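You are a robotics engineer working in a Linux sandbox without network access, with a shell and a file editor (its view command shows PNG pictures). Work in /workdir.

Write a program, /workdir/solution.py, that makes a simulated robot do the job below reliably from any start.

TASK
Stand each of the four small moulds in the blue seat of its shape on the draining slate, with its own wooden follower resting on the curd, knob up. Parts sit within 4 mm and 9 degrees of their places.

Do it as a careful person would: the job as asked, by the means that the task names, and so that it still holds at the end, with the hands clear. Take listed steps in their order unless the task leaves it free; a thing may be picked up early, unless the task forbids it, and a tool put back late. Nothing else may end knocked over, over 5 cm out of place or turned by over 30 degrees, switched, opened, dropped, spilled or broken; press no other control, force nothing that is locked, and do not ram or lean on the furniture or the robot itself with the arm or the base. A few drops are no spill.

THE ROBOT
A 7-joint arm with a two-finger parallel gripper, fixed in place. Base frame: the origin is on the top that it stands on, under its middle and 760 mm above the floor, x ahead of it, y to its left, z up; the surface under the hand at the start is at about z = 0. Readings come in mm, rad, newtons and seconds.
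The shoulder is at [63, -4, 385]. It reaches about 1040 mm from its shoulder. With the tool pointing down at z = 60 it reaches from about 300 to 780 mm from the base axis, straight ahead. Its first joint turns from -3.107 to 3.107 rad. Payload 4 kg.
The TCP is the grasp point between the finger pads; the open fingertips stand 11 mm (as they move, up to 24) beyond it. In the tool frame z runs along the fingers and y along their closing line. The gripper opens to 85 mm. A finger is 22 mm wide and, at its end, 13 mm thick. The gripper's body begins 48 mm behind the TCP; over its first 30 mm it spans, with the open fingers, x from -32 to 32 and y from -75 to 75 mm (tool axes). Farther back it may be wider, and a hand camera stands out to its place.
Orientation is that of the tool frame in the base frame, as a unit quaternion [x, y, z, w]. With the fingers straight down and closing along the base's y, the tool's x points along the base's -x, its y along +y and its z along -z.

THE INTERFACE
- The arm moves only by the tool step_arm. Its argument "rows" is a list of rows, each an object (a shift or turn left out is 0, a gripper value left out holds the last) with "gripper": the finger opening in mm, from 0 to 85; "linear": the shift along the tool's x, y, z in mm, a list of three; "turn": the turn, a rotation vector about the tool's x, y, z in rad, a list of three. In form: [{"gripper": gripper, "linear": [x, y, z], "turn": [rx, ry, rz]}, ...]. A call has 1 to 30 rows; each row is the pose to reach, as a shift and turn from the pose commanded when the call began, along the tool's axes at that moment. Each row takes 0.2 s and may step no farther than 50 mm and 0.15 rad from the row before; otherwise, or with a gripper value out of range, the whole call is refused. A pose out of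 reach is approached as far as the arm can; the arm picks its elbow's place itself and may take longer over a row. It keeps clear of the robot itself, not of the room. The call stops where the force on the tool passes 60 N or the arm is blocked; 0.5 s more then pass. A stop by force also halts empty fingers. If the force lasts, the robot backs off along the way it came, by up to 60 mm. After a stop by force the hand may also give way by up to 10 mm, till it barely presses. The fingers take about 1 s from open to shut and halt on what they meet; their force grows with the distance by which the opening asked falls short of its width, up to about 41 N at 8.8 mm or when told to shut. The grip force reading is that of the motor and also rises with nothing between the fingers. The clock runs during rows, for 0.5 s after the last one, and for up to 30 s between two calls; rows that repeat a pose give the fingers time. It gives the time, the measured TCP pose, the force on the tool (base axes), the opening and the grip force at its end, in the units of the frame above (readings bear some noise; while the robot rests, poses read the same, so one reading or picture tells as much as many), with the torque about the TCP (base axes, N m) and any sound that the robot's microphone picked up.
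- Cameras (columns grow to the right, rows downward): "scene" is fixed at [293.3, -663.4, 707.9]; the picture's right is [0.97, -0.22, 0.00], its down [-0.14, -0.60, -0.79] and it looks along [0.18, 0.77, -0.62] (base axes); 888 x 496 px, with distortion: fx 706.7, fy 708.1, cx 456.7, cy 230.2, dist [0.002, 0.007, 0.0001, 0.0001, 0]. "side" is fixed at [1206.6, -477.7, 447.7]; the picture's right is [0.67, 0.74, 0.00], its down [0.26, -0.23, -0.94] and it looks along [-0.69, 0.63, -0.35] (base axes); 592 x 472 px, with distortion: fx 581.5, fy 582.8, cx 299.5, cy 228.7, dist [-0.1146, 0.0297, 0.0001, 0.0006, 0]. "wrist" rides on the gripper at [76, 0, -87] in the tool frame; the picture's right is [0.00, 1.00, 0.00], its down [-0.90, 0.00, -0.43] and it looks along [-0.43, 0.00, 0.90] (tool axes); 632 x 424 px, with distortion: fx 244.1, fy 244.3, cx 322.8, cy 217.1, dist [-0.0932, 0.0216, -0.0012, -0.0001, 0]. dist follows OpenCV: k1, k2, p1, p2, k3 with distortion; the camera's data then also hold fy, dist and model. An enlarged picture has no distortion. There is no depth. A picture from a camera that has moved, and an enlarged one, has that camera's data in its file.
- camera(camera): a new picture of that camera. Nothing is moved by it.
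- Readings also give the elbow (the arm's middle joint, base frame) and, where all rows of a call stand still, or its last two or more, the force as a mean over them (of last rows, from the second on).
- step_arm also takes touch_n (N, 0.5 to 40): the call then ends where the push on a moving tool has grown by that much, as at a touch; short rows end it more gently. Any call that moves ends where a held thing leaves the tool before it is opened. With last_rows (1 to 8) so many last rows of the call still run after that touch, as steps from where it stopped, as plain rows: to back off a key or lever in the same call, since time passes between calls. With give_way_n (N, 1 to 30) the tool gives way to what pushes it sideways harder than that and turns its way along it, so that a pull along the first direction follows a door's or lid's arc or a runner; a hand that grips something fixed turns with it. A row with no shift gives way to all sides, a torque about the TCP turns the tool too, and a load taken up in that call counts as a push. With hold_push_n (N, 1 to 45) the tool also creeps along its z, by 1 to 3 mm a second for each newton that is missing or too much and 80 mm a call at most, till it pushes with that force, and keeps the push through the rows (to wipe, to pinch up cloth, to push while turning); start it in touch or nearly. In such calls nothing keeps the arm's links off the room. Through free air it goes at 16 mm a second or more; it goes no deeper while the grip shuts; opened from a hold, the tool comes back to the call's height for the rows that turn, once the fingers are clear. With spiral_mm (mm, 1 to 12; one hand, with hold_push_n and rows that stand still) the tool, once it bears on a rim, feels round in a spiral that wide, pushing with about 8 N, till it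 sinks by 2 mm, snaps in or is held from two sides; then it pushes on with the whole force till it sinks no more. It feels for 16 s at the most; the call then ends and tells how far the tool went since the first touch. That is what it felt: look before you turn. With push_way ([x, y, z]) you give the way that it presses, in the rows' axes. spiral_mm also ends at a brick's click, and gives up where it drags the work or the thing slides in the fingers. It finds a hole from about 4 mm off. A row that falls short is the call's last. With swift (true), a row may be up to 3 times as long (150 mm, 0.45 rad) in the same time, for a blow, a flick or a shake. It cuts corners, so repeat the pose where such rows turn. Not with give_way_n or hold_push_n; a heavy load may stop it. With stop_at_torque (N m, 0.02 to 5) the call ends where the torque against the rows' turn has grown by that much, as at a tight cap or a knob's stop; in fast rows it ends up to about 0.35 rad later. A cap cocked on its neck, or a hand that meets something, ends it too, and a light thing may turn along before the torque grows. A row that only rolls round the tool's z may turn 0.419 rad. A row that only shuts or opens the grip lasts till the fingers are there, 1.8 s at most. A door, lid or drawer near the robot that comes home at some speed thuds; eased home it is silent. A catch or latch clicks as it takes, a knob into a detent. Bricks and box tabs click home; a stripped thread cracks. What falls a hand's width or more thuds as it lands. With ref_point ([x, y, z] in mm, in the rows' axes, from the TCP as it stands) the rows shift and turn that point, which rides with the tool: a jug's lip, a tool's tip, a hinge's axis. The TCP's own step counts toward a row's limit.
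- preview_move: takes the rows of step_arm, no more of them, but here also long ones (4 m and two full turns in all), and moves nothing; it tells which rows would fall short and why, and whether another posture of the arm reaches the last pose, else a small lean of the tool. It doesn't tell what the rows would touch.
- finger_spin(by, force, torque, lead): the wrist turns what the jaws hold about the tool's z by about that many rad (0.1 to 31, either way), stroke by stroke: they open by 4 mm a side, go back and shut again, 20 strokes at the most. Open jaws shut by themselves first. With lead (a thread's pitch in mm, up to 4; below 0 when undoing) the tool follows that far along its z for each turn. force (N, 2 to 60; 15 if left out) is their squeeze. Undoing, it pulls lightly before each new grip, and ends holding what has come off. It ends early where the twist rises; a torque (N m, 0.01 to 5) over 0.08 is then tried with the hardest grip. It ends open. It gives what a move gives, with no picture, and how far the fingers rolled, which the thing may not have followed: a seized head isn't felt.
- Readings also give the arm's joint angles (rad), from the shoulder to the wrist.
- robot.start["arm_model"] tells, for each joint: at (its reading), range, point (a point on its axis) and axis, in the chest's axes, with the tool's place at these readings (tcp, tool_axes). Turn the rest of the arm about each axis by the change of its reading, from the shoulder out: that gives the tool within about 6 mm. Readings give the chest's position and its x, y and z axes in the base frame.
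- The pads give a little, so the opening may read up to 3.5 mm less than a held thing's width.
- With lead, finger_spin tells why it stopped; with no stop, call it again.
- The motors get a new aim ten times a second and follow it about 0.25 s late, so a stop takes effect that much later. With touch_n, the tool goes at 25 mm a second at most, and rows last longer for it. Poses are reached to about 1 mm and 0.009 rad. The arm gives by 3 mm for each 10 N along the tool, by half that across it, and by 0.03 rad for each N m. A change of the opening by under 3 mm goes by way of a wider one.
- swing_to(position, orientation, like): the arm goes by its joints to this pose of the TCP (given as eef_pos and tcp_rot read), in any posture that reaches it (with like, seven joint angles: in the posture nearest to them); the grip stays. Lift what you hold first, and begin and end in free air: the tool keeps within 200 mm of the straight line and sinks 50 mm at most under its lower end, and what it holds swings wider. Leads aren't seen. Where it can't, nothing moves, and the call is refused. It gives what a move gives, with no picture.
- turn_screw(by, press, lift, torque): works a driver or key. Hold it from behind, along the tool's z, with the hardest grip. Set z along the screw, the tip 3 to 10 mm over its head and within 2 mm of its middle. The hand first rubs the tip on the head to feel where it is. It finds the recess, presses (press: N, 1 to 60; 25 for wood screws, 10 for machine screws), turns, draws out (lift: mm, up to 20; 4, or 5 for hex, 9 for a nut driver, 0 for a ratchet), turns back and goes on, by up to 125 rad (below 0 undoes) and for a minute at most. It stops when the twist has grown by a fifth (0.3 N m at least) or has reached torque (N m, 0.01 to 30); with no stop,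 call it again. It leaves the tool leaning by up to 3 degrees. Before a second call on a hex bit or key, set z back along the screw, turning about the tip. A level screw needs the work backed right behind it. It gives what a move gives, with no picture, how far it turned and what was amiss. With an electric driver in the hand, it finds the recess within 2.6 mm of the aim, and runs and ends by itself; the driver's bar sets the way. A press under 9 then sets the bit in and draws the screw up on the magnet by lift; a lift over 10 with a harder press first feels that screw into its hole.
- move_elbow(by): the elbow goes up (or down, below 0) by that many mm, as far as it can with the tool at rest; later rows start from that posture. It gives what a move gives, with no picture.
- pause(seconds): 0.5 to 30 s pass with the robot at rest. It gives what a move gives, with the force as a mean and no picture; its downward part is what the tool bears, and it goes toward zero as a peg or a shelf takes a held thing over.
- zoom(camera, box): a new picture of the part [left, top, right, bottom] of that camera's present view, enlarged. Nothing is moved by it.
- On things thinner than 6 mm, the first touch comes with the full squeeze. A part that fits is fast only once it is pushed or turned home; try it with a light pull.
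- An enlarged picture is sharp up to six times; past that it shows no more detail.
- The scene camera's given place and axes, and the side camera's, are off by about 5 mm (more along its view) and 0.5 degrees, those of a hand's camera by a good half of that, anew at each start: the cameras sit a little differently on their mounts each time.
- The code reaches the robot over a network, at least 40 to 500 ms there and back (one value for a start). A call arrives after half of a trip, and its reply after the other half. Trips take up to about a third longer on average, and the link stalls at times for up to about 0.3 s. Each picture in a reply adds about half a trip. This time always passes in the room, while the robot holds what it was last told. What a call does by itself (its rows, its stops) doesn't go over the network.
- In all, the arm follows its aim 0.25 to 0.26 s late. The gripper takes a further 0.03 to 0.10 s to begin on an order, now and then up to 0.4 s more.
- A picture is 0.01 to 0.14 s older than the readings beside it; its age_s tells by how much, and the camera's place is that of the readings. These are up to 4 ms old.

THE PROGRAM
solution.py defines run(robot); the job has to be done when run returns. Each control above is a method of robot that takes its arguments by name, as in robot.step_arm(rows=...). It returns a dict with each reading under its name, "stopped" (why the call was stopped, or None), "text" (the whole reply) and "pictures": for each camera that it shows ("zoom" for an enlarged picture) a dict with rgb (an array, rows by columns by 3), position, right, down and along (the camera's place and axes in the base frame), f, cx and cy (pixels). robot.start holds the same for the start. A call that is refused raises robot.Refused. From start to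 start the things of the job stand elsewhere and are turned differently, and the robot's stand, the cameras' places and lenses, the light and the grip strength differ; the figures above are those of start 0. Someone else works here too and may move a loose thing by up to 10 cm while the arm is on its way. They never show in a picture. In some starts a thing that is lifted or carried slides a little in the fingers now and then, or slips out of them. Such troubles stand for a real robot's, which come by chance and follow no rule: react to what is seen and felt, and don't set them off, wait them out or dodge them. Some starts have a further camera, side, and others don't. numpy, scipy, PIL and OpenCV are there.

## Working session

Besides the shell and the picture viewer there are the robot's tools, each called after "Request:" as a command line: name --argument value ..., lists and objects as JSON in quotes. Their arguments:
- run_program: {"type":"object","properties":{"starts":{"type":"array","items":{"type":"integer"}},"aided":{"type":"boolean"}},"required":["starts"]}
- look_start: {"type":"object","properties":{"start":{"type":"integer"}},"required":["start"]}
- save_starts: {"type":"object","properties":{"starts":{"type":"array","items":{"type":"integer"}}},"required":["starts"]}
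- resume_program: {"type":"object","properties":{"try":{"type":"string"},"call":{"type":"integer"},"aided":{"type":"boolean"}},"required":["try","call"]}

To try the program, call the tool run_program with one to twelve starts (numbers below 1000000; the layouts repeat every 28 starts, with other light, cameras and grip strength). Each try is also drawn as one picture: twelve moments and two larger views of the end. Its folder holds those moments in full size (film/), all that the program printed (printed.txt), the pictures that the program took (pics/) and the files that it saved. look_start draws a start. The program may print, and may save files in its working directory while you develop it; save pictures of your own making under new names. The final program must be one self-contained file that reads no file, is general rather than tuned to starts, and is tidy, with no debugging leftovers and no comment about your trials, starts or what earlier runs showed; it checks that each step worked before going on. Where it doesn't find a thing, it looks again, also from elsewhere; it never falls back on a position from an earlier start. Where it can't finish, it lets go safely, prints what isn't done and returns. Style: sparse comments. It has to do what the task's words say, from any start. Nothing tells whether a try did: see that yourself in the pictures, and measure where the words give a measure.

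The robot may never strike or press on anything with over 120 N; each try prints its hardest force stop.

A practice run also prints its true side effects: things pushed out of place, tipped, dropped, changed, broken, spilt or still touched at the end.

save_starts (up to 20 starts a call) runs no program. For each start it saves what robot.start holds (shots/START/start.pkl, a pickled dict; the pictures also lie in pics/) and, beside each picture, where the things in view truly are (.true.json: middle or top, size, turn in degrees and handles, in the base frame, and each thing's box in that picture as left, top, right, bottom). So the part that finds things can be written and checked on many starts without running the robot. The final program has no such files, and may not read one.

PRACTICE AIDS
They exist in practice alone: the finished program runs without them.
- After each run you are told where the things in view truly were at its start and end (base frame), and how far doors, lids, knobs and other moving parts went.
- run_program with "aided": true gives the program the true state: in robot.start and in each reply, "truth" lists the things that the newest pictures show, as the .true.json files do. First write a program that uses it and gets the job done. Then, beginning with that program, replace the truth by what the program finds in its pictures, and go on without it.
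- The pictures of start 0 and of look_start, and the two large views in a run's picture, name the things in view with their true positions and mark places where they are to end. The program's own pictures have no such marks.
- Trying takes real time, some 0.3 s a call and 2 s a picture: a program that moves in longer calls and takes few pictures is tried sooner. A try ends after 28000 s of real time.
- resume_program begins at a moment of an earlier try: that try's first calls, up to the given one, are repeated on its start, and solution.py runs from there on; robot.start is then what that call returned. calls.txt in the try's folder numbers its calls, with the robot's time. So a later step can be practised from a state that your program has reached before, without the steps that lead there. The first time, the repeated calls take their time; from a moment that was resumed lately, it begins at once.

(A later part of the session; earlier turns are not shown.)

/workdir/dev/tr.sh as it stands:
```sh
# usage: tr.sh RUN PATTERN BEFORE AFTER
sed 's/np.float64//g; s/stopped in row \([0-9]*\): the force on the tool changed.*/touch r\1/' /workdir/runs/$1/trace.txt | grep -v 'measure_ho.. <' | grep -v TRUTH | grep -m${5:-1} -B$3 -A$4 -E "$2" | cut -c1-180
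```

```bash
cd /workdir; cat > dev/ev.sh <<'EOF'
# usage: ev.sh RUN [FROM_T] [TO_T] : events without routine calls
sed 's/np.float64//g; s/np.False_/F/; s/np.True_/T/; s/stopped in row \([0-9]*\): the force on the tool changed.*/touch r\1/' /workdir/runs/$1/trace.txt | awk -v a=${2:-0} -v b=${3:-99999} '$1+0>=a && $1+0<=b' | grep -E 'DROP|locate|move |forget|unwind|lower|fell|record > (examine|inspect)|measure_ho.. >|!|swing|left the|Trace|Error' | cut -c1-${W:-190}
EOF
sh dev/ev.sh 012_start0; echo; sh dev/ev.sh 012_start12; sh dev/tr.sh 012_start12 'did not get' 12 3
```

```text
   8.4    #2 swing_to 0  [539.5, -18.8, 399.7] F [0.6, -1.5, -0.1] w 85.2 0.0 j [-0.3, 0.2, -0.3, 1.7, 0.1, 0.9, -0.1]  
  38.3 record > spot_missing round-follower [892.2, 106.3, 1.1] 0.75 err [1.2, 0.3, 0.7] yaw -0.3 tilt 0.0/0 age 0 
  56.6 record > spot_missing triangle-follower [502.1, -73.8, 1.1] 0.75 err [1.2, -0.8, 0.7] yaw 0.3 tilt 0.0/0 age 0 
  56.6 record > spot_missing square-follower [534.7, 90.8, 1.1] 0.76 err [0.7, -0.2, 0.7] yaw 0.8 tilt 0.0/0 age 0 
  67.3 record > spot_missing heart-follower [349.2, 114.5, 1.1] 0.75 err [1.3, -0.6, 0.7] yaw -0.5 tilt 0.0/0 age 0 
  95.1 move < (('triangle', 'mould'), 'cost 0.0', [587.44, 0.02, 39.88, 0.12, 0.0, 0.0], [652.72, -0.15, 53.47, 0.15, 0.0, 0.0], 49.6, 'tilt 0>0')
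 112.6 DROP ('triangle', 'mould') slate [688.0, -61.0, 44.0] 0
 114.8 forget > (('triangle', 'mould'), True)
 116.0 move ! Setback('it slipped out of the fingers')
 126.2 locate > (('triangle', 'mould'), [682.0, -41.0, 1.0], '0.86', 'err [0.7, -0.5, 1.9] yaw -51.3 tilt 137.1/43 age 0', 'cpu 83')
 126.2 record > examine triangle-mould [686.2, -12.4, 50.0] 0.86 err [0.7, -0.5, 1.9] yaw -51.3 tilt 137.1/43 age 0 
 126.2 move < (('triangle', 'mould'), 'cost 18.8', [619.93, -0.05, 41.6, 1.51, 0.36, -0.37], [527.22, -0.0, 44.35, -0.52, -0.38, 0.0], 49.6, 'tilt 137>97')
 175.0 lower > 0.5
 178.4 forget > (('triangle', 'mould'), T)
 190.0 locate > (('triangle', 'mould'), [576.0, -9.0, 1.0], '0.81', 'err [-1.5, -4.2, 8.0] yaw -59.4 tilt 89.8/90 age 0', 'cpu 128')
 190.0 record > examine triangle-mould [560.0, 8.6, 21.6] 0.77 err [-1.5, -4.2, 8.0] yaw -59.4 tilt 89.8/90 age 0 
 190.0 move < (('triangle', 'mould'), 'cost 7.2', [526.92, -0.01, 25.79, -0.46, -0.19, 0.0], [596.86, 0.18, 38.52, 0.34, 0.96, 0.0], 54.4, 'tilt 90>24')
 237.1 lower > 0.8
 240.4 forget > (('triangle', 'mould'), F)
 244.3 move < (('square', 'mould'), 'cost 0.4', [708.4, 0.04, 41.5, -0.64, 0.21, 0.0], [572.23, -0.16, 55.1, 0.16, 0.21, 0.0], 50.8, 'tilt 0>0')
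 253.7 record > remeasure round-follower [892.3, 106.9, 1.1] 0.70 err [1.3, 0.9, 0.7] yaw 4.0 tilt 0.0/0 age 0 
 265.0 DROP ('square', 'mould') slate [632.0, -82.0, 49.0] 0
 267.2 forget > (('square', 'mould'), True)
 268.4 move ! Setback('it slipped out of the fingers')
 278.6 locate > (('square', 'mould'), [648.0, -77.0, 1.0], '0.88', 'err [0.7, -0.6, 1.1] yaw 15.8 tilt 179.7/0 age 0', 'cpu 179')
 278.6 record > examine square-mould [632.6, -81.6, 72.1] 0.86 err [0.7, -0.6, 1.1] yaw 15.8 tilt 179.7/0 age 0 
 278.6 move < (('square', 'mould'), 'cost 21.0', [569.91, -0.14, 51.16, 0.14, 0.96, 0.0], [527.39, -0.0, 36.15, -0.52, -0.58, 0.0], 50.8, 'tilt 180>92')
 326.1 lower > -0.4
 329.5 forget > (('square', 'mould'), T)
 332.4 unwind < 
 334.0 unwind ! Refused('it found no way there; nothing moved')
 335.6 TRUTH {"heart mould": {"name": "heart mould", "centre": [373.0, -14.0, 24.0], "size": [57.0, 56.0, 48.0], "yaw": 96.0, "tilt": 0, "foot_top_z": [0.0, 48.0], "t": 335.6}, "heart follow

   9.3    #2 swing_to 0  [523.6, 124.7, 399.5] F [-0.3, 0.2, 0.1] w 85.1 0.0 j [0.0, 0.2, -0.3, 1.7, 0.1, 0.9, -0.1]  
  42.2 record > spot_missing round-follower [776.9, 30.2, -0.4] 0.72 err [-0.1, 1.2, -0.8] yaw 0.9 tilt 0.0/0 age 0 
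  61.6 record > spot_missing triangle-follower [471.1, -72.6, -0.4] 0.73 err [1.0, 1.1, -0.8] yaw -0.9 tilt 0.0/0 age 0 
  61.6 record > spot_missing heart-follower [356.9, 131.0, -0.4] 0.68 err [-0.6, 0.7, -0.8] yaw 0.3 tilt 0.0/0 age 0 
  72.3 record > spot_missing heart-follower [357.6, 130.9, -0.4] 0.79 err [0.2, 0.7, -0.8] yaw 0.8 tilt 0.0/0 age 0 
  72.3 record > spot_missing round-follower [777.8, 31.1, -0.4] 0.76 err [0.8, 2.1, -0.8] yaw 1.6 tilt 0.0/0 age 0 
  80.6 record > spot_missing triangle-follower [470.3, -72.8, -0.4] 0.78 err [0.2, 0.9, -0.8] yaw -0.2 tilt 0.0/0 age 0 
  88.6 record > spot_missing round-follower [778.4, 30.1, -0.4] 0.79 err [1.4, 1.1, -0.8] yaw 2.2 tilt 0.0/0 age 0 
  96.9 record > spot_missing square-follower [298.1, 34.3, -0.4] 0.62 err [-0.9, 0.3, -0.8] yaw -0.4 tilt 0.0/0 age 0 
  96.9 move < (('square', 'mould'), 'cost 0.0', [546.05, 0.07, 38.16, -0.21, 0.0, 0.0], [524.09, -0.18, 51.75, 0.18, 0.0, 0.0], 50.8, 'tilt 0>0')
 115.5 DROP ('square', 'mould') slate [575.0, -64.0, 45.0] 0
 118.0 forget > (('square', 'mould'), True)
 119.2 move ! Setback('it slipped out of the fingers')
 130.5 locate > (('square', 'mould'), [591.0, -60.0, -0.0], '0.84', 'err [-0.3, 0.5, -0.7] yaw 30.0 tilt 179.2/0 age 0', 'cpu 76')
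 130.5 record > examine square-mould [573.4, -62.4, 70.3] 0.85 err [-0.3, 0.5, -0.7] yaw 30.0 tilt 179.2/0 age 0 
 130.5 move < (('square', 'mould'), 'cost 22.2', [508.93, -0.12, 49.36, 0.13, 0.96, -0.01], [537.47, 0.19, 34.79, -0.72, -0.58, 0.0], 50.8, 'tilt 179>93')
 164.0 unwind < 
 168.0    #49 swing_to 0  [529.7, -98.7, 260.3] F [-0.3, -0.1, -0.7] w 85.1 0.0 j [-0.9, 0.5, -0.7, 2.4, -0.1, -0.4, 0.5]  
 170.3 unwind < 
 173.9    #52 swing_to 0  [531.6, -87.3, 260.1] F [-0.6, -0.1, 0.2] w 85.1 0.2 j [-0.8, 0.5, -0.6, 2.4, -0.0, -0.6, 0.4]  
 173.9 move ! Setback('the arm did not get there (fell short)')
 173.9 move < (('square', 'mould'), 'cost 22.4', [516.5, -0.1, 49.36, -1.49, 0.96, 0.02], [537.47, 0.19, 34.69, -0.72, -0.58, 0.0], 50.8, 'tilt 179>92')
 195.1 lower > 1.0
 198.6 forget > (('square', 'mould'), T)
 198.6 unwind < 
 201.7 unwind ! Refused('it found no way there; nothing moved')
 203.5 TRUTH {"heart mould": {"name": "heart mould", "centre": [488.0, 64.0, 24.0], "size": [57.0, 56.0, 48.0], "yaw": 118.0, "tilt": 0, "foot_top_z": [0.0, 48.0], "t": 203.5}, "heart follow
 130.5 view > 17 #46 examine
 130.5 locate > (('square', 'mould'), [591.0, -60.0, -0.0], '0.84', 'err [-0.3, 0.5, -0.7] yaw 30.0 tilt 179.2/0 age 0', 'cpu 76')
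 130.5 record > examine square-mould [573.4, -62.4, 70.3] 0.85 err [-0.3, 0.5, -0.7] yaw 30.0 tilt 179.2/0 age 0 
 130.5 move < (('square', 'mould'), 'cost 22.2', [508.93, -0.12, 49.36, 0.13, 0.96, -0.01], [537.47, 0.19, 34.79, -0.72, -0.58, 0.0], 50.8, 'tilt 179>93')
 164.0    #47 step_arm 10  [501.5, -93.1, 168.8] F [-0.4, -0.5, -0.3] w 85.1 0.0 j [-1.0, 1.0, -0.9, 2.5, -0.4, -1.0, 1.0]  
 164.0 unwind < 
 165.5    #48 step_arm 4  [501.0, -93.4, 262.5] F [-0.1, 0.2, 0.6] w 85.1 0.1 j [-1.2, 0.6, -1.1, 2.5, -0.6, -0.6, 1.0]  
 168.0    #49 swing_to 0  [529.7, -98.7, 260.3] F [-0.3, -0.1, -0.7] w 85.1 0.0 j [-0.9, 0.5, -0.7, 2.4, -0.1, -0.4, 0.5]  
 170.3    #50 step_arm 8  [513.8, -84.3, 209.9] F [-0.2, 0.1, 0.0] w 85.1 0.1 j [-1.0, 0.9, -0.9, 2.5, -0.4, -0.9, 0.9]  
 170.3 unwind < 
 171.4    #51 step_arm 2  [513.3, -84.6, 260.6] F [0.7, 0.0, 1.1] w 85.1 0.1 j [-1.1, 0.7, -1.0, 2.5, -0.5, -0.7, 0.9]  
 173.9    #52 swing_to 0  [531.6, -87.3, 260.1] F [-0.6, -0.1, 0.2] w 85.1 0.2 j [-0.8, 0.5, -0.6, 2.4, -0.0, -0.6, 0.4]  
 173.9 move ! Setback('the arm did not get there (fell short)')
 173.9 move < (('square', 'mould'), 'cost 22.4', [516.5, -0.1, 49.36, -1.49, 0.96, 0.02], [537.47, 0.19, 34.69, -0.72, -0.58, 0.0], 50.8, 'tilt 179>92')
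 179.3    #53 step_arm 17  [573.2, 27.8, 107.2] F [0.3, -0.7, -0.5] w 85.1 0.1 j [0.4, 1.2, -0.2, 1.3, -2.2, -1.4, 0.5]  
 179.3 view > 18 #54 review
```

```bash
cd /workdir; sh dev/tr.sh 012_start12 'Refused' 14 1; sh dev/tr.sh 012_start0 'Refused' 7 1; sed -i 's/record > (examine|inspect)/record > inspect/; s/|fell|/|fell short|/' dev/ev.sh; W=170 sh dev/ev.sh 012_start5
```

```text
 185.0    #58 step_arm 3 {'touch_n': 4} [574.6, -56.2, 49.5] F [1.1, 0.1, 0.0] w 65.3 0.0 j [0.3, 1.3, -0.1, 1.4, -2.1, -1.2, 0.4]  
 186.3    #59 step_arm 1  [574.6, -55.7, 49.7] F [-0.2, 0.9, -0.5] w 51.2 30.9 j [0.3, 1.3, -0.1, 1.4, -2.1, -1.2, 0.4]  
 192.5    #60 step_arm 26  [587.4, 103.9, 53.8] F [-0.8, 0.2, -1.1] w 51.2 31.0 j [-0.2, 1.5, -1.0, 0.8, -2.5, -1.6, 2.3]  
 193.4    #61 step_arm 1  [587.9, 103.6, 48.5] F [-0.6, -0.3, -1.3] w 51.2 30.9 j [-0.2, 1.5, -1.0, 0.8, -2.5, -1.6, 2.3]  
 195.1    #62 step_arm 2 {'touch_n': 8} [588.0, 104.2, 34.0] F [-0.2, 1.3, 1.8] w 51.2 30.8 j [-0.2, 1.5, -1.0, 0.8, -2.5, -1.6, 2.3] touch r2
 195.1 lower > 1.0
 195.1 record > release square-mould [605.7, 93.2, 28.0]  err [-1.1, -0.8, 1.1] yaw 7.2 tilt 92.2/88 age 0 
 196.2    #63 step_arm 1  [588.0, 103.8, 33.5] F [0.6, 0.3, 0.0] w 60.0 0.0 j [-0.2, 1.5, -1.0, 0.8, -2.5, -1.6, 2.3]  
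 197.5    #64 step_arm 3  [604.1, 95.1, 62.1] F [-0.4, 1.0, -1.0] w 60.0 0.1 j [-0.2, 1.5, -1.0, 0.7, -2.5, -1.7, 2.3]  
 198.6    #65 step_arm 2  [633.3, 77.7, 114.6] F [-0.6, 0.0, -0.2] w 85.6 0.1 j [-0.1, 1.5, -1.0, 0.4, -2.5, -1.9, 2.4]  
 198.6 forget > (('square', 'mould'), np.True_)
 198.6 unwind < 
 200.9    #66 step_arm 5  [631.8, 77.9, 245.7] F [-0.1, 0.1, 1.3] w 85.6 0.1 j [-0.1, 1.3, -0.5, 0.3, -3.0, -2.1, 2.5]  
 201.7    #67 step_arm 1  [630.6, 77.7, 252.7] F [-0.2, -0.3, -0.3] w 85.6 0.2 j [-0.1, 1.3, -0.5, 0.3, -3.0, -2.1, 2.5]  
 201.7 unwind ! Refused('it found no way there; nothing moved')
 203.5    #68 step_arm 1  [629.8, 77.8, 260.2] F [0.4, 0.2, 0.0] w 85.6 0.1 j [-0.1, 1.3, -0.5, 0.3, -3.0, -2.1, 2.4]  
 328.3    #113 step_arm 3  [603.3, -11.9, 65.5] F [0.6, 0.1, 0.4] w 60.1 0.0 j [-0.0, 1.4, 0.4, 0.7, -0.6, 1.7, -0.2]  
 329.5    #114 step_arm 3  [630.0, -28.5, 114.3] F [0.0, -0.3, -0.2] w 84.9 0.0 j [-0.1, 1.4, 0.4, 0.4, -0.6, 1.9, -0.3]  
 329.5 forget > (('square', 'mould'), np.True_)
 332.4    #115 step_arm 18  [630.7, -27.9, 210.6] F [-0.9, -0.3, 0.3] w 84.9 0.2 j [-0.2, 1.3, -0.2, 0.3, -0.0, 2.1, -0.5]  
 332.4 unwind < 
 333.2    #116 step_arm 2  [629.2, -27.4, 222.7] F [-0.2, -0.5, 0.6] w 84.9 0.1 j [-0.2, 1.3, -0.2, 0.3, -0.0, 2.0, -0.5]  
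 334.0    #117 step_arm 2  [628.1, -27.3, 230.8] F [-0.3, -0.3, 0.2] w 84.9 0.2 j [-0.2, 1.3, -0.2, 0.3, -0.0, 2.1, -0.5]  
 334.0 unwind ! Refused('it found no way there; nothing moved')
 334.8    #118 step_arm 1  [625.7, -26.2, 250.1] F [-0.4, 0.4, 0.3] w 84.9 0.1 j [-0.2, 1.3, -0.3, 0.3, 0.0, 2.1, -0.5]  
   7.0    #2 swing_to 0  [154.9, 470.6, 399.9] F [-0.8, 0.7, -0.3] w 85.2 0.1 j [1.2, 0.2, -0.2, 1.7, 0.1, 0.9, -0.0]  
  39.6 record > spot_missing square-follower [508.9, 504.9, 0.2] 0.84 err [-1.1, -1.1, -0.2] yaw 0.4 tilt 0.0/0 age 0 
  39.6 record > spot_missing triangle-follower [461.0, 406.8, 0.2] 0.81 err [-0.9, 6.8, -0.2] yaw -0.1 tilt 0.0/0 age 0 
  39.6 record > spot_missing round-follower [636.4, 307.1, 0.2] 0.64 err [-0.6, 0.1, -0.2] yaw 0.5 tilt 0.0/0 age 0 
  39.6 record > spot_missing heart-follower [396.7, 360.7, 0.2] 0.68 err [-1.1, -0.3, -0.2] yaw 0.9 tilt 0.0/0 age 0 
  49.4 move < (('triangle', 'mould'), 'cost 0.0', [596.87, 0.43, 38.98, -0.29, 0.0, -0.0], [492.81, 0.46, 52.58, -0.19, 0.0, 0.0], 49.6, 'tilt 0>0')
  57.6 record > remeasure round-follower [635.5, 307.8, 0.2] 0.63 err [-1.5, 0.8, -0.2] yaw -0.5 tilt 0.0/0 age 0 
  69.6 DROP ('triangle', 'mould') part [484.0, 431.0, 57.0] 0
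  72.0 forget > (('triangle', 'mould'), True)
  73.2 move ! Setback('it slipped out of the fingers')
  84.6 locate > (('triangle', 'mould'), [465.0, 456.0, 0.0], '0.82', 'err [-1.3, -0.9, 0.0] yaw -59.5 tilt 89.8/90 age 0', 'cpu 62')
  84.6 move < (('triangle', 'mould'), 'cost 9.1', [609.19, 0.83, 24.89, -2.41, -0.19, 0.0], [615.35, 0.38, 37.71, 0.15, 0.96, -0.0], 54.4, 'tilt 90>24')
 137.2 lower > -0.1
 140.7 forget > (('triangle', 'mould'), F)
 145.4 move < (('triangle', 'mould'), 'cost 0.1', [607.68, 0.38, 38.98, -0.37, 0.0, -0.0], [492.81, 0.46, 52.58, -0.19, 0.0, 0.0], 49.6, 'tilt 0>0')
 145.4 unwind < 
 160.9    #54 swing_to 0  [591.2, 209.7, 259.9] F [0.4, 0.3, -0.6] w 85.2 0.1 j [0.5, 0.5, 0.1, 1.7, -0.1, 0.6, 0.1]  
 163.4 record > remeasure round-follower [636.2, 307.3, 0.2] 0.73 err [-0.8, 0.3, -0.2] yaw -0.2 tilt 0.0/0 age 0 
 163.4 forget > (('triangle', 'mould'), True)
 163.4 move ! Setback('it is not where it was')
 176.0 locate > (('triangle', 'mould'), [623.0, 223.0, 0.0], '0.87', 'err [6.8, -1.2, -1.3] yaw 51.7 tilt 179.7/180 age 0', 'cpu 104')
 176.0 move < (('triangle', 'mould'), 'cost 29.2', [604.32, 0.36, 28.72, -2.45, -0.58, 0.0], [584.34, 0.5, 34.38, 1.59, 0.96, 0.0], 49.6, 'tilt 180>92')
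 232.3 lower > -1.0
 235.6 forget > (('triangle', 'mould'), T)
 235.6 unwind < 
 239.9    #80 swing_to 0  [611.8, 210.7, 260.0] F [0.0, -0.2, -0.3] w 84.9 0.1 j [-0.2, 1.3, -0.7, 0.8, -0.2, 1.6, 1.9]  
 252.2 locate > (('triangle', 'mould'), [561.0, 277.0, 0.0], '0.85', 'err [-5.0, -3.0, -6.5] yaw -0.1 tilt 90.6/90 age 0', 'cpu 155')
 252.2 move < (('square', 'mould'), 'cost 0.2', [686.63, 0.29, 40.61, -0.15, 0.21, -0.0], [469.85, 0.61, 54.2, 0.18, 0.21, -0.0], 50.8, 'tilt 0>0')
 296.9 DROP ('square', 'mould') part [538.0, 368.0, 59.0] 0
 299.3 forget > (('square', 'mould'), True)
 300.5 move ! Setback('it slipped out of the fingers')
 312.1 locate > (('square', 'mould'), [449.0, 271.0, 0.0], '0.62', 'err [-93.0, -97.7, -46.0] yaw -4.6 tilt 94.1/0 age 0', 'cpu 196')
 312.1 move < (('heart', 'mould'), 'cost 0.7', [607.16, 0.63, 37.66, 1.07, 0.0, -0.0], [566.69, 0.18, 51.26, -0.97, 0.0, 0.0], 56.3, 'tilt 0>0')
 345.7 record > remeasure triangle-follower [459.4, 402.7, 0.2] 0.73 err [-2.0, 6.3, -0.2] yaw -0.4 tilt 0.0/0 age 0 
 345.7 forget > (('heart', 'mould'), False)
 345.7 move ! Setback('it is not where it was')
 365.0 locate > (('heart', 'mould'), [552.0, 360.0, 0.0], '0.58', 'err [-17.1, 14.7, 49.2] yaw 3.9 tilt 90.8/0 age 0', 'cpu 302')
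 365.0 move < (('heart', 'mould'), 'cost 4.7', [609.37, 0.66, 82.33, 0.15, -0.19, 0.05], [638.35, 0.64, 44.42, 0.41, 0.96, 0.0], 53.3, 'tilt 91>25')
 397.6 forget > (('heart', 'mould'), True)
 397.6 move ! Setback('it is not where it was')
 408.9 locate > (('heart', 'mould'), [555.0, 358.0, 0.0], '0.55', 'err [-18.5, 12.9, 53.6] yaw -112.4 tilt 90.5/0 age 0', 'cpu 410')
 408.9 move < (('heart', 'mould'), 'cost 4.1', [590.82, 0.65, 82.21, -0.06, 0.95, 0.21], [563.49, 0.64, 48.46, -0.64, -0.19, -0.0], 53.3, 'tilt 91>25')
 443.0 forget > (('heart', 'mould'), True)
 443.0 move ! Setback('it is not where it was')
 443.0 unwind < 
 453.2    #131 swing_to 0  [475.5, 297.4, 259.7] F [0.9, -0.2, -0.5] w 84.6 0.2 j [-0.1, 0.7, -0.7, 2.4, 0.1, -0.7, 0.3]  
 463.6 locate > (('heart', 'mould'), [553.0, 358.0, 0.0], '0.59', 'err [-18.8, 13.1, 51.6] yaw 5.1 tilt 88.5/0 age 0', 'cpu 499')
 463.6 move < (('heart', 'mould'), 'cost 8.8', [606.91, 0.66, 84.56, 0.14, -0.19, 0.1], [633.63, 0.66, 43.65, -1.18, 0.96, 0.0], 53.3, 'tilt 89>23')
 496.2 forget > (('heart', 'mould'), True)
 496.2 move ! Setback('it is not where it was')
 507.4 locate > (('heart', 'mould'), [554.0, 356.0, 0.0], '0.57', 'err [-18.3, 12.7, 51.1] yaw 7.5 tilt 88.4/0 age 0', 'cpu 588')
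 507.4 move < (('heart', 'mould'), 'cost 12.9', [607.06, 0.65, 83.65, 0.14, -0.19, 0.15], [633.62, 0.66, 43.61, -1.18, 0.96, 0.0], 53.3, 'tilt 88>22')
 540.0 forget > (('heart', 'mould'), True)
 540.0 move ! Setback('it is not where it was')
 551.0 locate > (('heart', 'mould'), [554.0, 358.0, 0.0], '0.57', 'err [-15.9, 11.6, 44.0] yaw 10.9 tilt 85.2/0 age 0', 'cpu 694')
 551.0 move < (('heart', 'mould'), 'cost 17.1', [608.6, 0.65, 76.5, 0.19, -0.19, 0.18], [633.57, 0.66, 42.37, -1.18, 0.96, 0.0], 53.3, 'tilt 85>19')
 583.6 forget > (('heart', 'mould'), True)
 583.6 move ! Setback('it is not where it was')
 595.2 locate > (('heart', 'mould'), [552.0, 356.0, 0.0], '0.58', 'err [-18.7, 13.1, 51.9] yaw 5.0 tilt 88.5/0 age 0', 'cpu 783')
 595.2 move < (('heart', 'mould'), 'cost 17.3', [603.13, 0.66, 84.88, 0.1, 0.19, 0.1], [568.6, 0.67, 46.47, 2.48, 0.0, 0.0], 53.3, 'tilt 88>99')
 640.4 unwind < 
 644.9    #180 swing_to 0  [508.3, 354.0, 260.0] F [-0.8, -0.9, -0.7] w 50.9 34.7 j [0.6, 0.7, -0.0, 1.3, 0.0, 1.1, 2.0]  
 648.3 unwind < 
 653.2    #184 swing_to 0  [509.0, 353.3, 260.0] F [-0.3, -0.8, -1.4] w 50.9 35.3 j [0.6, 0.7, -0.0, 1.3, 0.0, 1.1, 2.0]  
 653.2 move ! Setback('the arm did not get there (fell short)')
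 665.0 forget > (('heart', 'mould'), True)
 678.7 locate > (('heart', 'mould'), [483.0, 349.0, 0.0], '0.66', 'err [-71.1, -13.7, 4.5] yaw -96.8 tilt 91.3/0 age 0', 'cpu 889')
 678.7 move < (('heart', 'mould'), 'cost 9.7', [540.91, 0.67, 40.26, 0.09, 0.77, 0.0], [573.95, 0.67, 43.9, 1.43, -0.58, 0.0], 55.7, 'tilt 91>14')
 725.8 unwind < 
 729.4    #207 swing_to 0  [512.8, 358.1, 260.3] F [0.1, -0.4, -1.2] w 51.2 40.9 j [1.1, 0.9, 0.4, 1.1, 0.2, 1.4, 1.2]  
 732.9 unwind < 
 736.4    #211 swing_to 0  [513.4, 357.1, 260.5] F [-0.3, 0.0, -0.9] w 51.2 40.4 j [1.1, 0.9, 0.4, 1.1, 0.3, 1.3, 1.2]  
 736.4 move ! Setback('the arm did not get there (fell short)')
 748.0 forget > (('heart', 'mould'), True)
 761.0 locate > (('heart', 'mould'), [514.0, 343.0, 0.0], '0.49', 'err [-62.1, -21.8, 7.4] yaw -47.9 tilt 88.0/0 age 0', 'cpu 991')
 799.4 locate > (('heart', 'mould'), [577.0, 361.0, 0.0], '0.81', 'err [-1.4, -1.1, 0.1] yaw 46.0 tilt 179.5/0 age 0', 'cpu 1095')
 799.4 move < (('round', 'mould'), 'cost 0.0', [517.23, 1.03, 37.77, -0.11, -0.0, -0.0], [523.61, 0.31, 51.37, -0.15, 0.0, 0.0], 55.8, 'tilt 0>0')
 833.2 record > remeasure heart-follower [397.2, 360.7, 0.2] 0.70 err [-0.7, -0.4, -0.2] yaw -0.4 tilt 0.0/0 age 0 
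 846.5 DROP ('round', 'mould') slate [599.0, 180.0, 44.0] 0
 848.9 forget > (('round', 'mould'), True)
 850.1 move ! Setback('it slipped out of the fingers')
 861.1 locate > (('round', 'mould'), [598.0, 182.0, 0.0], '0.87', 'err [-1.1, -0.9, -0.1] yaw -1.8 tilt 151.2/29 age 0', 'cpu 1112')
 861.1 move < (('round', 'mould'), 'cost 19.1', [582.67, 0.31, 38.36, 0.67, 0.73, 0.4], [578.03, 0.93, 41.73, 0.11, -0.19, -0.0], 55.8, 'tilt 151>102')
 894.2 lower > 0.4
 897.5 forget > (('round', 'mould'), T)
 909.9 locate > (('round', 'mould'), [403.0, 470.0, 0.0], '0.81', 'err [-0.6, -0.5, -0.1] yaw -2.2 tilt 89.5/90 age 0', 'cpu 1129')
 909.9 move < (('round', 'mould'), 'cost 4.2', [588.41, 0.93, 37.37, 0.1, -0.19, -0.03], [575.07, 0.94, 41.58, -0.94, 0.96, 0.0], 55.8, 'tilt 90>24')
 943.3 lower > -0.6
 946.8 forget > (('round', 'mould'), F)
 946.8 unwind < 
 953.6    #284 swing_to 0  [320.4, 464.1, 259.8] F [0.5, -1.2, 0.4] w 85.1 0.0 j [2.0, 0.9, 0.8, 1.8, 0.7, 0.7, -2.1]  
 957.6 move < (('round', 'mould'), 'cost 0.0', [578.61, 0.94, 37.77, -0.11, 0.0, -0.0], [523.61, 0.31, 51.37, -0.15, 0.0, 0.0], 55.8, 'tilt 0>0')
 965.1 record > remeasure triangle-follower [459.7, 403.0, 0.2] 0.73 err [-1.8, 6.7, -0.2] yaw 0.1 tilt 0.0/0 age 0 
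 965.1 record > remeasure heart-follower [397.1, 360.9, 0.2] 0.74 err [-0.8, -0.1, -0.2] yaw 0.3 tilt 0.0/0 age 0 
 978.0 measure_hold > ([0.3, -0.4, 0.5], [-0.0, 0.2, 0.2], '0.64', 'err [-0.7, -0.0, -0.1] yaw -0.1 tilt 0.1/0 age 0')
 978.0 measure_home > (True, [-0.2, 0.2, -0.0], '-0.04', '0.49')
 982.0 lower > -0.2
 985.3 record > inspect round-mould [559.1, 158.3, 14.9] 0.71 err [-1.0, -0.7, 0.9] yaw -0.0 tilt 0.3/0 age 0 DONE
 985.3 move < (('round', 'follower'), 'cost 1.1', [653.08, 0.49, 43.73, 0.1, 0.0, -0.0], [523.24, 0.31, 91.42, 0.06, 0.0, -0.0], 18.0, 'tilt 0>0')
 989.8 record > remeasure round-follower [636.2, 306.7, 0.2] 0.67 err [-0.8, -0.3, -0.2] yaw 6.7 tilt 0.0/0 age 0 
 989.8 record > review round-follower [636.2, 306.7, 0.2] 0.67 err [-0.8, -0.3, -0.2] yaw 6.7 tilt 0.0/0 age 0 
 991.6 record > remeasure round-follower [636.1, 306.7, 0.2] 0.71 err [-0.9, -0.3, -0.2] yaw 0.6 tilt 0.0/0 age 0 
 991.6 record > review round-follower [636.1, 306.7, 0.2] 0.71 err [-0.9, -0.3, -0.2] yaw 0.6 tilt 0.0/0 age 0 
1000.5 unwind < 
1006.8    #313 swing_to 0  [603.9, 252.8, 259.4] F [0.3, 0.3, 0.0] w 18.1 42.8 j [0.3, 1.1, -0.1, 0.5, -0.0, 1.8, -0.4]  
1008.6 unwind < 
1010.7    #316 swing_to 0  [616.5, 224.5, 260.8] F [-0.7, -1.1, 0.2] w 18.1 42.0 j [0.3, 1.2, -0.1, 0.3, -0.1, 2.0, -0.6]  
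1017.2 lower > -0.0
1017.2 record > release round-follower [636.4, 306.5, 0.2]  err [-1.6, -1.6, -0.2] yaw 0.6 tilt 0.2/0 age 0 
1020.5 forget > (('round', 'follower'), F)
1020.5 move ! Setback('the arm did not get there (fell short)')
1023.6 record > spot_missing square-follower [512.2, 508.2, 0.2] 0.87 err [-0.8, -0.8, -0.2] yaw 0.8 tilt 0.0/0 age 0 
1023.6 record > spot_missing round-follower [636.7, 307.2, 0.2] 0.56 err [-1.3, -0.8, -0.2] yaw 1.7 tilt 0.0/0 age 0 
1023.6 move < (('round', 'follower'), 'cost 1.1', [653.45, 0.49, 43.73, 0.13, -0.0, -0.0], [523.24, 0.31, 91.42, 0.06, 0.0, -0.0], 18.0, 'tilt 0>0')
1032.0 record > remeasure round-follower [636.6, 307.2, 0.2] 0.69 err [-1.4, -0.8, -0.2] yaw -1.5 tilt 0.0/0 age 0 
1032.0 record > review round-follower [636.6, 307.2, 0.2] 0.69 err [-1.4, -0.8, -0.2] yaw -1.5 tilt 0.0/0 age 0 
1033.8 record > remeasure round-follower [636.4, 307.1, 0.2] 0.71 err [-1.6, -0.9, -0.2] yaw -0.1 tilt 0.0/0 age 0 
1033.8 record > review round-follower [636.4, 307.1, 0.2] 0.71 err [-1.6, -0.9, -0.2] yaw -0.1 tilt 0.0/0 age 0 
1042.7 measure_hold > ([-0.6, -0.4, 0.1], [0.2, 0.3, 0.2], '0.55', 'err [-1.0, -1.0, -0.3] yaw -0.1 tilt 0.5/0 age 0')
1042.7 measure_home > (True, [0.3, -0.3, -0.0], '-0.31', '0.62')
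1046.3 lower > -0.7
1046.3 record > release round-follower [559.3, 158.5, 47.1]  err [-1.8, -0.6, -0.2] yaw -0.6 tilt 0.5/0 age 0 DONE
1049.8 record > inspect round-follower [559.0, 158.6, 47.9] 0.54 err [-2.6, -0.8, 0.5] yaw -3.1 tilt 2.2/0 age 0 DONE
1056.2 record > inspect round-mould [559.3, 157.5, 14.7] 0.90 err [-0.9, -1.2, 0.7] yaw 0.1 tilt 0.8/0 age 0 DONE
1056.2 record > inspect round-follower [559.7, 158.1, 47.7] 0.64 err [-1.3, -0.5, 0.4] yaw -2.0 tilt 1.1/0 age 0 DONE
1057.5 TRUTH {"heart mould": {"name": "heart mould", "centre": [564.0, 368.0, 24.0], "size": [57.0, 56.0, 48.0], "yaw": -83.0, "tilt": 0, "foot_top_z": [0.0, 48.0], "t": 
```

```bash
cd /workdir; sed -i 's/|lower|/| lower >|/' dev/ev.sh; sed 's/np.float64//g' runs/012_start5/trace.txt | awk '$1+0>=995 && $1+0<=1007' | cut -c1-170; W=170 sh dev/ev.sh 012_start2 | grep -v -E 'measure_h|inspect| lower'
```

```text
 995.9    #308 step_arm 3 {'touch_n': 4} [635.7, 307.0, 44.0] F [0.3, 0.5, 0.4] w 32.4 0.2 j [0.3, 1.3, -0.4, 1.0, 0.5, 1.0, -0.1]  
 997.1    #309 step_arm 1  [635.7, 307.0, 43.9] F [-0.5, -0.1, 0.9] w 18.1 42.7 j [0.3, 1.3, -0.4, 1.0, 0.5, 1.0, -0.1]  
1000.5    #310 step_arm 27  [643.9, 271.3, 112.8] F [-0.5, -0.2, -0.7] w 18.1 42.3 j [0.4, 1.5, -0.4, 0.0, 0.2, 1.9, -0.4]  
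1000.5 unwind < 
1004.0    #311 step_arm 5  [641.5, 270.2, 182.3] F [0.3, 0.9, 0.6] w 18.1 42.7 j [0.4, 1.4, -0.5, 0.0, 0.4, 2.0, -0.4]  
1004.8    #312 step_arm 3  [640.1, 270.3, 189.5] F [-0.2, -0.2, 0.0] w 18.1 42.8 j [0.4, 1.4, -0.5, 0.0, 0.4, 2.0, -0.4]  
1006.8    #313 swing_to 0  [603.9, 252.8, 259.4] F [0.3, 0.3, 0.0] w 18.1 42.8 j [0.3, 1.1, -0.1, 0.5, -0.0, 1.8, -0.4]  
  10.0    #2 swing_to 0  [535.8, 62.3, 400.0] F [-0.1, 0.5, -0.1] w 85.2 0.0 j [-0.1, 0.2, -0.3, 1.7, 0.1, 0.9, -0.1]  
  74.9 move < (('square', 'mould'), 'cost 0.0', [590.1, 0.55, 39.04, -0.31, -0.0, 0.0], [474.21, 0.61, 52.64, 0.17, 0.0, 0.0], 50.8, 'tilt 0>0')
 106.8 move < (('triangle', 'mould'), 'cost 0.5', [648.11, 0.34, 39.26, 0.89, 0.0, 0.0], [496.8, 0.44, 52.86, 0.86, -0.0, -0.0], 49.6, 'tilt 0>0')
 114.5 forget > (('triangle', 'mould'), False)
 114.5 move ! Setback('it is not where it was')
 120.1 move < (('round', 'mould'), 'cost 0.0', [528.91, 0.98, 38.05, 0.11, -0.0, -0.0], [524.55, 0.31, 51.65, -0.15, 0.0, -0.0], 55.8, 'tilt 0>0')
 145.1 DROP ('round', 'mould') slate [566.0, 160.0, 51.0] 0
 148.0 forget > (('round', 'mould'), True)
 149.5 move ! Setback('it slipped out of the fingers')
 162.6 locate > (('round', 'mould'), [568.0, 147.0, 0.0], '0.84', 'err [0.2, 1.1, 0.9] yaw -6.6 tilt 178.5/0 age 0', 'cpu 56')
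 162.6 move < (('round', 'mould'), 'cost 29.1', [528.12, 0.3, 44.8, -0.53, -0.38, -0.02], [565.17, 0.91, 37.51, 1.19, 0.96, 0.0], 55.8, 'tilt 178>102')
 204.7 forget > (('round', 'mould'), T)
 204.7 unwind < 
 211.5    #78 swing_to 0  [448.0, 377.5, 260.4] F [-0.4, -0.4, 0.0] w 85.3 0.0 j [-0.0, 0.9, -0.5, 1.5, -0.6, 1.1, 2.1]  
 226.5 locate > (('round', 'mould'), [402.0, 438.0, 0.0], '0.85', 'err [0.0, 0.1, -0.1] yaw 3.4 tilt 90.3/90 age 0', 'cpu 71')
 226.5 move < (('round', 'mould'), 'cost 4.7', [556.66, 0.89, 34.78, 1.33, 0.77, -0.09], [568.47, 0.91, 45.43, -0.91, -0.38, 0.0], 55.8, 'tilt 90>24')
 269.1 forget > (('round', 'mould'), F)
 273.9 move < (('triangle', 'mould'), 'cost 0.6', [652.46, 0.22, 39.26, 1.04, -0.0, 0.0], [496.8, 0.44, 52.86, 0.86, -0.0, -0.0], 49.6, 'tilt 0>0')
 299.6 DROP ('triangle', 'mould') part [493.0, 376.0, 59.0] 0
 302.6 forget > (('triangle', 'mould'), True)
 304.1 move ! Setback('it slipped out of the fingers')
 317.5 locate > (('triangle', 'mould'), [538.0, 322.0, 0.0], '0.83', 'err [1.8, -1.9, 6.2] yaw 0.0 tilt 89.3/90 age 0', 'cpu 129')
 317.5 move < (('triangle', 'mould'), 'cost 7.6', [581.03, 0.58, 25.17, -0.04, -0.19, 0.0], [632.51, 0.31, 38.64, -0.31, 0.96, -0.0], 54.4, 'tilt 89>23')
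 373.1 forget > (('triangle', 'mould'), F)
 378.4 move < (('round', 'mould'), 'cost 0.0', [570.1, 0.92, 38.05, -0.03, -0.0, 0.0], [524.55, 0.31, 51.65, -0.15, 0.0, -0.0], 55.8, 'tilt 0>0')
 378.4 unwind < 
 394.5    #138 swing_to 0  [622.1, 185.1, 260.0] F [0.3, -0.4, -0.7] w 85.0 0.0 j [0.2, 0.6, -0.1, 1.6, 0.2, 0.6, -0.1]  
 422.9 move < (('heart', 'mould'), 'cost 0.0', [581.88, 1.17, 38.56, -0.04, -0.0, -0.0], [566.76, 0.18, 52.15, -0.05, -0.0, 0.0], 53.3, 'tilt 0>0')
 442.6    #162 step_arm 26  [431.4, 383.8, 108.9] F [2.8, -2.0, -0.8] w 41.4 0.0 j [0.7, 0.9, -0.2, 1.5, 0.2, 0.7, -0.2] stopped in row 14: the held thing left the tool; 
 442.6 forget > (('heart', 'mould'), True)
 444.2 move ! Setback('it slipped out of the fingers')
 457.8 locate > (('heart', 'mould'), [341.0, 469.0, 0.0], '0.87', 'err [0.5, 0.6, -0.1] yaw -117.5 tilt 179.7/0 age 0', 'cpu 238')
 457.8 move < (('heart', 'mould'), 'cost 24.1', [537.74, 1.04, 26.66, 1.3, 0.96, -0.0], [580.76, 0.99, 33.51, -0.99, -0.58, -0.0], 53.3, 'tilt 180>92')
 518.2 forget > (('heart', 'mould'), T)
 521.7 unwind < 
 525.9    #189 swing_to 0  [421.9, 478.8, 260.4] F [-0.5, 0.5, -0.3] w 85.3 0.1 j [0.7, 1.3, -0.3, 0.3, -0.1, 2.0, -0.9]  
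 539.9 locate > (('heart', 'mould'), [375.0, 494.0, 0.0], '0.77', 'err [0.0, 0.5, 0.3] yaw -51.1 tilt 90.5/90 age 0', 'cpu 339')
 539.9 move < (('heart', 'mould'), 'cost 6.9', [582.39, 0.99, 24.63, -0.98, -0.19, 0.0], [586.26, 1.1, 36.98, 0.47, 0.96, 0.0], 56.9, 'tilt 90>24')
 588.8    #205 step_arm 27  [324.8, 520.9, 72.3] F [-0.7, 0.1, -0.9] w 45.3 0.0 j [1.0, 1.2, 0.3, 2.0, 0.8, -1.2, -0.2] stopped in row 27: the held thing left the tool; t
 588.8 forget > (('heart', 'mould'), True)
 590.3 move ! Setback('it slipped out of the fingers')
 595.0 unwind < 
 605.4    #210 swing_to 0  [310.1, 486.6, 259.9] F [-0.3, -0.3, 0.4] w 85.3 0.0 j [1.0, 0.5, -0.1, 1.8, 0.1, 0.5, -0.1]  
 614.5 locate > (('heart', 'mould'), [294.0, 457.0, 0.0], '0.84', 'err [0.3, 1.1, 0.2] yaw 172.4 tilt 179.4/0 age 0', 'cpu 440')
 614.5 move < (('heart', 'mould'), 'cost 25.7', [525.6, 1.11, 26.65, 1.93, 0.96, -0.02], [575.32, 0.99, 37.49, -0.99, -0.58, 0.0], 56.3, 'tilt 179>92')
 661.6    #224 step_arm 30  [298.7, 473.1, 92.7] F [0.5, -0.3, 1.3] w 44.5 0.0 j [0.4, 1.3, -0.6, 1.1, -0.1, 1.2, 2.2] stopped in row 9: the held thing left the tool; the
 661.6 forget > (('heart', 'mould'), True)
 663.1 move ! Setback('it slipped out of the fingers')
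 678.9 locate > (('heart', 'mould'), [321.0, 461.0, 0.0], '0.87', 'err [0.3, 0.8, 0.2] yaw -140.9 tilt 179.6/0 age 0', 'cpu 540')
 678.9 move < (('heart', 'mould'), 'cost 24.6', [521.16, 1.07, 26.97, 1.31, 0.96, -0.0], [580.76, 0.99, 33.54, -0.99, -0.58, 0.0], 53.3, 'tilt 180>92')
 738.8 forget > (('heart', 'mould'), T)
 741.3 unwind < 
 745.7    #251 swing_to 0  [422.1, 477.8, 259.8] F [-1.1, 0.0, 0.2] w 85.0 0.2 j [0.7, 1.3, -0.3, 0.3, -0.2, 2.0, -0.9]  
 759.7 locate > (('heart', 'mould'), [376.0, 497.0, 0.0], '0.77', 'err [1.1, 1.4, 0.1] yaw -51.4 tilt 90.4/90 age 0', 'cpu 636')
 759.7 move < (('heart', 'mould'), 'cost 6.9', [586.26, 0.99, 24.63, -0.99, -0.19, 0.0], [586.12, 1.1, 37.08, 0.47, 0.96, -0.0], 56.9, 'tilt 90>24')
 816.6 forget > (('heart', 'mould'), F)
 821.8 move < (('triangle', 'mould'), 'cost 0.5', [631.76, 0.31, 39.26, 0.23, 0.0, -0.0], [489.65, 0.45, 52.85, -1.24, -0.0, 0.0], 49.6, 'tilt 0>0')
 821.8 unwind < 
 836.7    #276 swing_to 0  [309.1, 489.7, 259.7] F [-0.2, 0.1, -0.6] w 85.1 0.0 j [1.2, 0.5, 0.2, 1.8, -0.2, 0.5, 0.2]  
 841.1 forget > (('triangle', 'mould'), True)
 841.1 move ! Setback('it is not where it was')
 855.7 locate > (('triangle', 'mould'), [661.0, 195.0, 0.0], '0.89', 'err [-5.9, -2.7, -1.2] yaw 58.6 tilt 179.0/180 age 0', 'cpu 684')
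 855.7 move < (('triangle', 'mould'), 'cost 30.4', [628.03, 0.33, 28.87, 1.24, -0.58, -0.02], [610.26, 0.44, 34.37, -1.49, 0.96, -0.0], 49.6, 'tilt 179>92')
 915.9 forget > (('triangle', 'mould'), T)
 915.9 unwind < 
 921.3    #302 swing_to 0  [565.5, 322.8, 260.0] F [-0.7, 0.1, 0.5] w 85.3 0.1 j [1.2, 1.2, 0.7, 0.9, 0.3, 1.5, -1.9]  
 935.6 locate > (('triangle', 'mould'), [611.0, 258.0, 0.0], '0.87', 'err [0.5, 0.4, 0.1] yaw 0.5 tilt 90.6/90 age 0', 'cpu 726')
 935.6 move < (('triangle', 'mould'), 'cost 9.4', [615.34, 0.43, 25.16, -1.51, -0.19, 0.0], [568.81, 0.92, 38.09, 0.65, 0.96, 0.0], 54.4, 'tilt 91>25')
 995.6 forget > (('triangle', 'mould'), F)
1000.4 move < (('triangle', 'mould'), 'cost 0.8', [567.57, 0.91, 39.25, -0.91, -0.0, -0.0], [489.65, 0.45, 52.85, -1.24, -0.0, 0.0], 49.6, 'tilt 0>0')
1000.4 unwind < 
1018.0    #328 swing_to 0  [381.0, 417.9, 259.8] F [0.9, 0.1, 0.4] w 84.9 0.2 j [0.7, 0.5, -0.3, 1.8, 0.3, 0.5, -0.2]  
1045.8 move < (('heart', 'mould'), 'cost 0.4', [586.91, 1.09, 38.56, -1.12, -0.0, 0.0], [566.58, 0.18, 52.15, -0.05, -0.0, 0.0], 53.3, 'tilt 0>0')
1078.2 move < (('square', 'follower'), 'cost 1.1', [604.6, 0.74, 44.01, 0.02, 0.0, 0.0], [473.77, 0.61, 91.78, 0.17, 0.02, 0.0], 18.0, 'tilt 0>1')
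1097.5 DROP ('square', 'follower') slate [462.0, 294.0, 83.0] 1
1100.5 forget > (('square', 'follower'), True)
1102.0 move ! Setback('it slipped out of the fingers')
1115.1 locate > (('square', 'follower'), [375.0, 277.0, 0.0], '0.43', 'err [-272.1, -244.1, 760.3] yaw -31.6 tilt 166.1/115 age 0', 'cpu 773')
1152.0 locate > (('square', 'follower'), [444.0, 286.0, 0.0], '0.65', 'err [-173.7, -264.8, 791.2] yaw 30.9 tilt 170.8/115 age 0', 'cpu 797')
1152.0 move < (('square', 'follower'), 'cost 20.6', [472.21, 0.63, 69.69, -1.44, 0.77, 0.03], [574.91, 0.72, 38.41, -0.2, 0.0, 0.0], 42.6, 'tilt 171>127')
1192.6 move ! Setback('the fingers did not get hold of it')
1192.6 move < (('square', 'follower'), 'cost 22.1', [476.07, 0.59, 67.95, 1.81, 0.96, -0.04], [577.71, 0.72, 36.57, -0.2, -0.19, 0.0], 42.6, 'tilt 171>123')
1192.6 unwind < 
1201.5    #396 swing_to 0  [419.3, 319.0, 260.2] F [-0.4, -0.4, 0.8] w 57.2 0.1 j [1.4, 0.8, 0.4, 1.6, 0.5, 1.1, -2.2]  
1221.2 move ! Setback('the fingers did not get hold of it')
1221.2 move < (('square', 'follower'), 'cost 22.5', [473.9, 0.62, 72.16, -1.41, 0.38, 0.03], [574.23, 0.82, 37.55, -0.82, -0.38, -0.0], 42.6, 'tilt 171>127')
1221.2 unwind < 
1239.5    #407 swing_to 0  [496.5, 222.3, 260.0] F [0.1, 0.3, 0.4] w 56.4 0.1 j [-0.2, 1.1, -0.6, 1.1, -0.3, 1.5, 2.2]  
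1249.4 move ! Setback('there is no room for the fingers')
1249.4 move < (('round', 'follower'), 'cost 1.3', [687.84, 0.56, 45.77, -0.08, 0.21, -0.0], [522.44, 0.31, 93.23, 0.05, 0.22, -0.0], 18.0, 'tilt 0>1')
1273.6 DROP ('round', 'follower') table [479.0, 410.0, 103.0] 57
1276.6 forget > (('round', 'follower'), True)
1278.2 move ! Setback('it slipped out of the fingers')
1278.2 unwind < 
1287.3    #424 swing_to 0  [479.9, 374.8, 260.2] F [0.3, -0.3, 0.1] w 42.7 0.1 j [0.0, 0.8, -0.5, 1.6, -0.6, 0.8, -1.2]  
1303.5 locate > (('round', 'follower'), [490.0, 391.0, 0.0], '0.70', 'err [0.5, 1.2, 0.3] yaw 0.4 tilt 0.4/0 age 0', 'cpu 823')
1303.5 move < (('triangle', 'follower'), 'cost 1.3', [713.23, 0.43, 45.77, 0.06, 0.21, -0.0], [491.26, 0.45, 93.68, 0.07, 0.21, -0.01], 18.0, 'tilt 0>0')
1337.6 DROP ('triangle', 'follower') slate [499.0, 234.0, 93.0] 0
1340.5 forget > (('triangle', 'follower'), True)
1342.0 move ! Setback('it slipped out of the fingers')
1354.7 locate > (('triangle', 'follower'), [515.0, 228.0, 0.0], '0.57', 'err [5.8, -2.6, -29.8] yaw 58.6 tilt 176.1/0 age 0', 'cpu 856')
1354.7 move < (('triangle', 'follower'), 'cost 21.3', [508.9, 0.49, 75.99, -1.92, 0.77, -0.09], [584.86, 0.96, 37.54, 0.09, -0.19, 0.0], 41.4, 'tilt 176>125')
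1414.7 forget > (('triangle', 'follower'), T)
1428.5 locate > (('triangle', 'follower'), [396.0, 459.0, 0.0], '0.76', 'err [-2.8, 9.0, -0.2] yaw -0.7 tilt 1.6/0 age 0', 'cpu 893')
1428.5 move < (('round', 'follower'), 'cost 1.1', [579.79, 0.76, 44.0, 0.1, 0.0, 0.0], [525.7, 0.31, 91.5, 0.0, 0.01, -0.0], 18.0, 'tilt 0>1')
1485.3 move < (('triangle', 'follower'), 'cost 1.1', [571.03, 0.96, 43.99, 0.14, 0.0, 0.0], [494.5, 0.45, 91.92, 0.07, 0.0, -0.01], 18.0, 'tilt 0>0')
1515.9 move < (('heart', 'follower'), 'cost 3.1', [679.36, 0.91, 45.77, -1.21, 0.21, -0.0], [566.76, 0.18, 93.93, 1.91, 0.2, -0.01], 18.0, 'tilt 0>1')
1538.9 DROP ('heart', 'follower') slate [653.0, 117.0, 82.0] 1
1541.8 forget > (('heart', 'follower'), True)
1543.3 move ! Setback('it slipped out of the fingers')
1558.7 locate > (('heart', 'follower'), [663.0, 71.0, 0.0], '0.32', 'err [-150.6, -23.3, 3.8] yaw 161.3 tilt 135.4/109 age 0', 'cpu 989')
1599.4 locate > (('heart', 'follower'), [786.0, 95.0, 0.0], '0.65', 'err [0.3, 1.3, 0.3] yaw 75.5 tilt 108.8/109 age 0', 'cpu 1061')
1599.4 move < (('square', 'follower'), 'cost 27.0', [472.29, 0.63, 67.55, -1.55, 0.96, -0.0], [576.41, 0.72, 34.7, -0.2, -0.0, -0.0], 47.1, 'tilt 171>116')
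1637.1 forget > (('square', 'follower'), True)
1637.1 move ! Setback('it is not where it was')
1654.3 locate > (('square', 'follower'), [377.0, 276.0, 0.0], '0.43', 'err [-271.7, -243.9, 760.2] yaw -21.1 tilt 166.2/115 age 0', 'cpu 1092')
1692.0 locate > (('square', 'follower'), [446.0, 288.0, 0.0], '0.62', 'err [-169.8, -267.4, 794.8] yaw 27.9 tilt 171.1/115 age 0', 'cpu 1116')
1692.0 move < (('square', 'follower'), 'cost 23.1', [474.08, 0.6, 74.68, 1.81, 0.57, -0.11], [575.11, 0.82, 33.75, -0.82, -0.38, 0.0], 42.6, 'tilt 171>118')
1734.8 move ! Setback('the fingers did not get hold of it')
1734.8 move < (('square', 'follower'), 'cost 24.2', [477.26, 0.6, 72.78, 2.38, 0.58, -0.0], [576.68, 0.72, 35.94, -0.2, -0.19, -0.0], 55.6, 'tilt 171>127')
1752.0 move ! Setback('the fingers did not get hold of it')
1752.0 move < (('square', 'follower'), 'cost 25.2', [479.16, 0.62, 75.68, 0.12, -0.38, -0.14], [569.5, 0.7, 33.53, 1.92, 0.58, 0.0], 42.6, 'tilt 171>120')
1763.9 move ! Setback('there is no room for the fingers')
```

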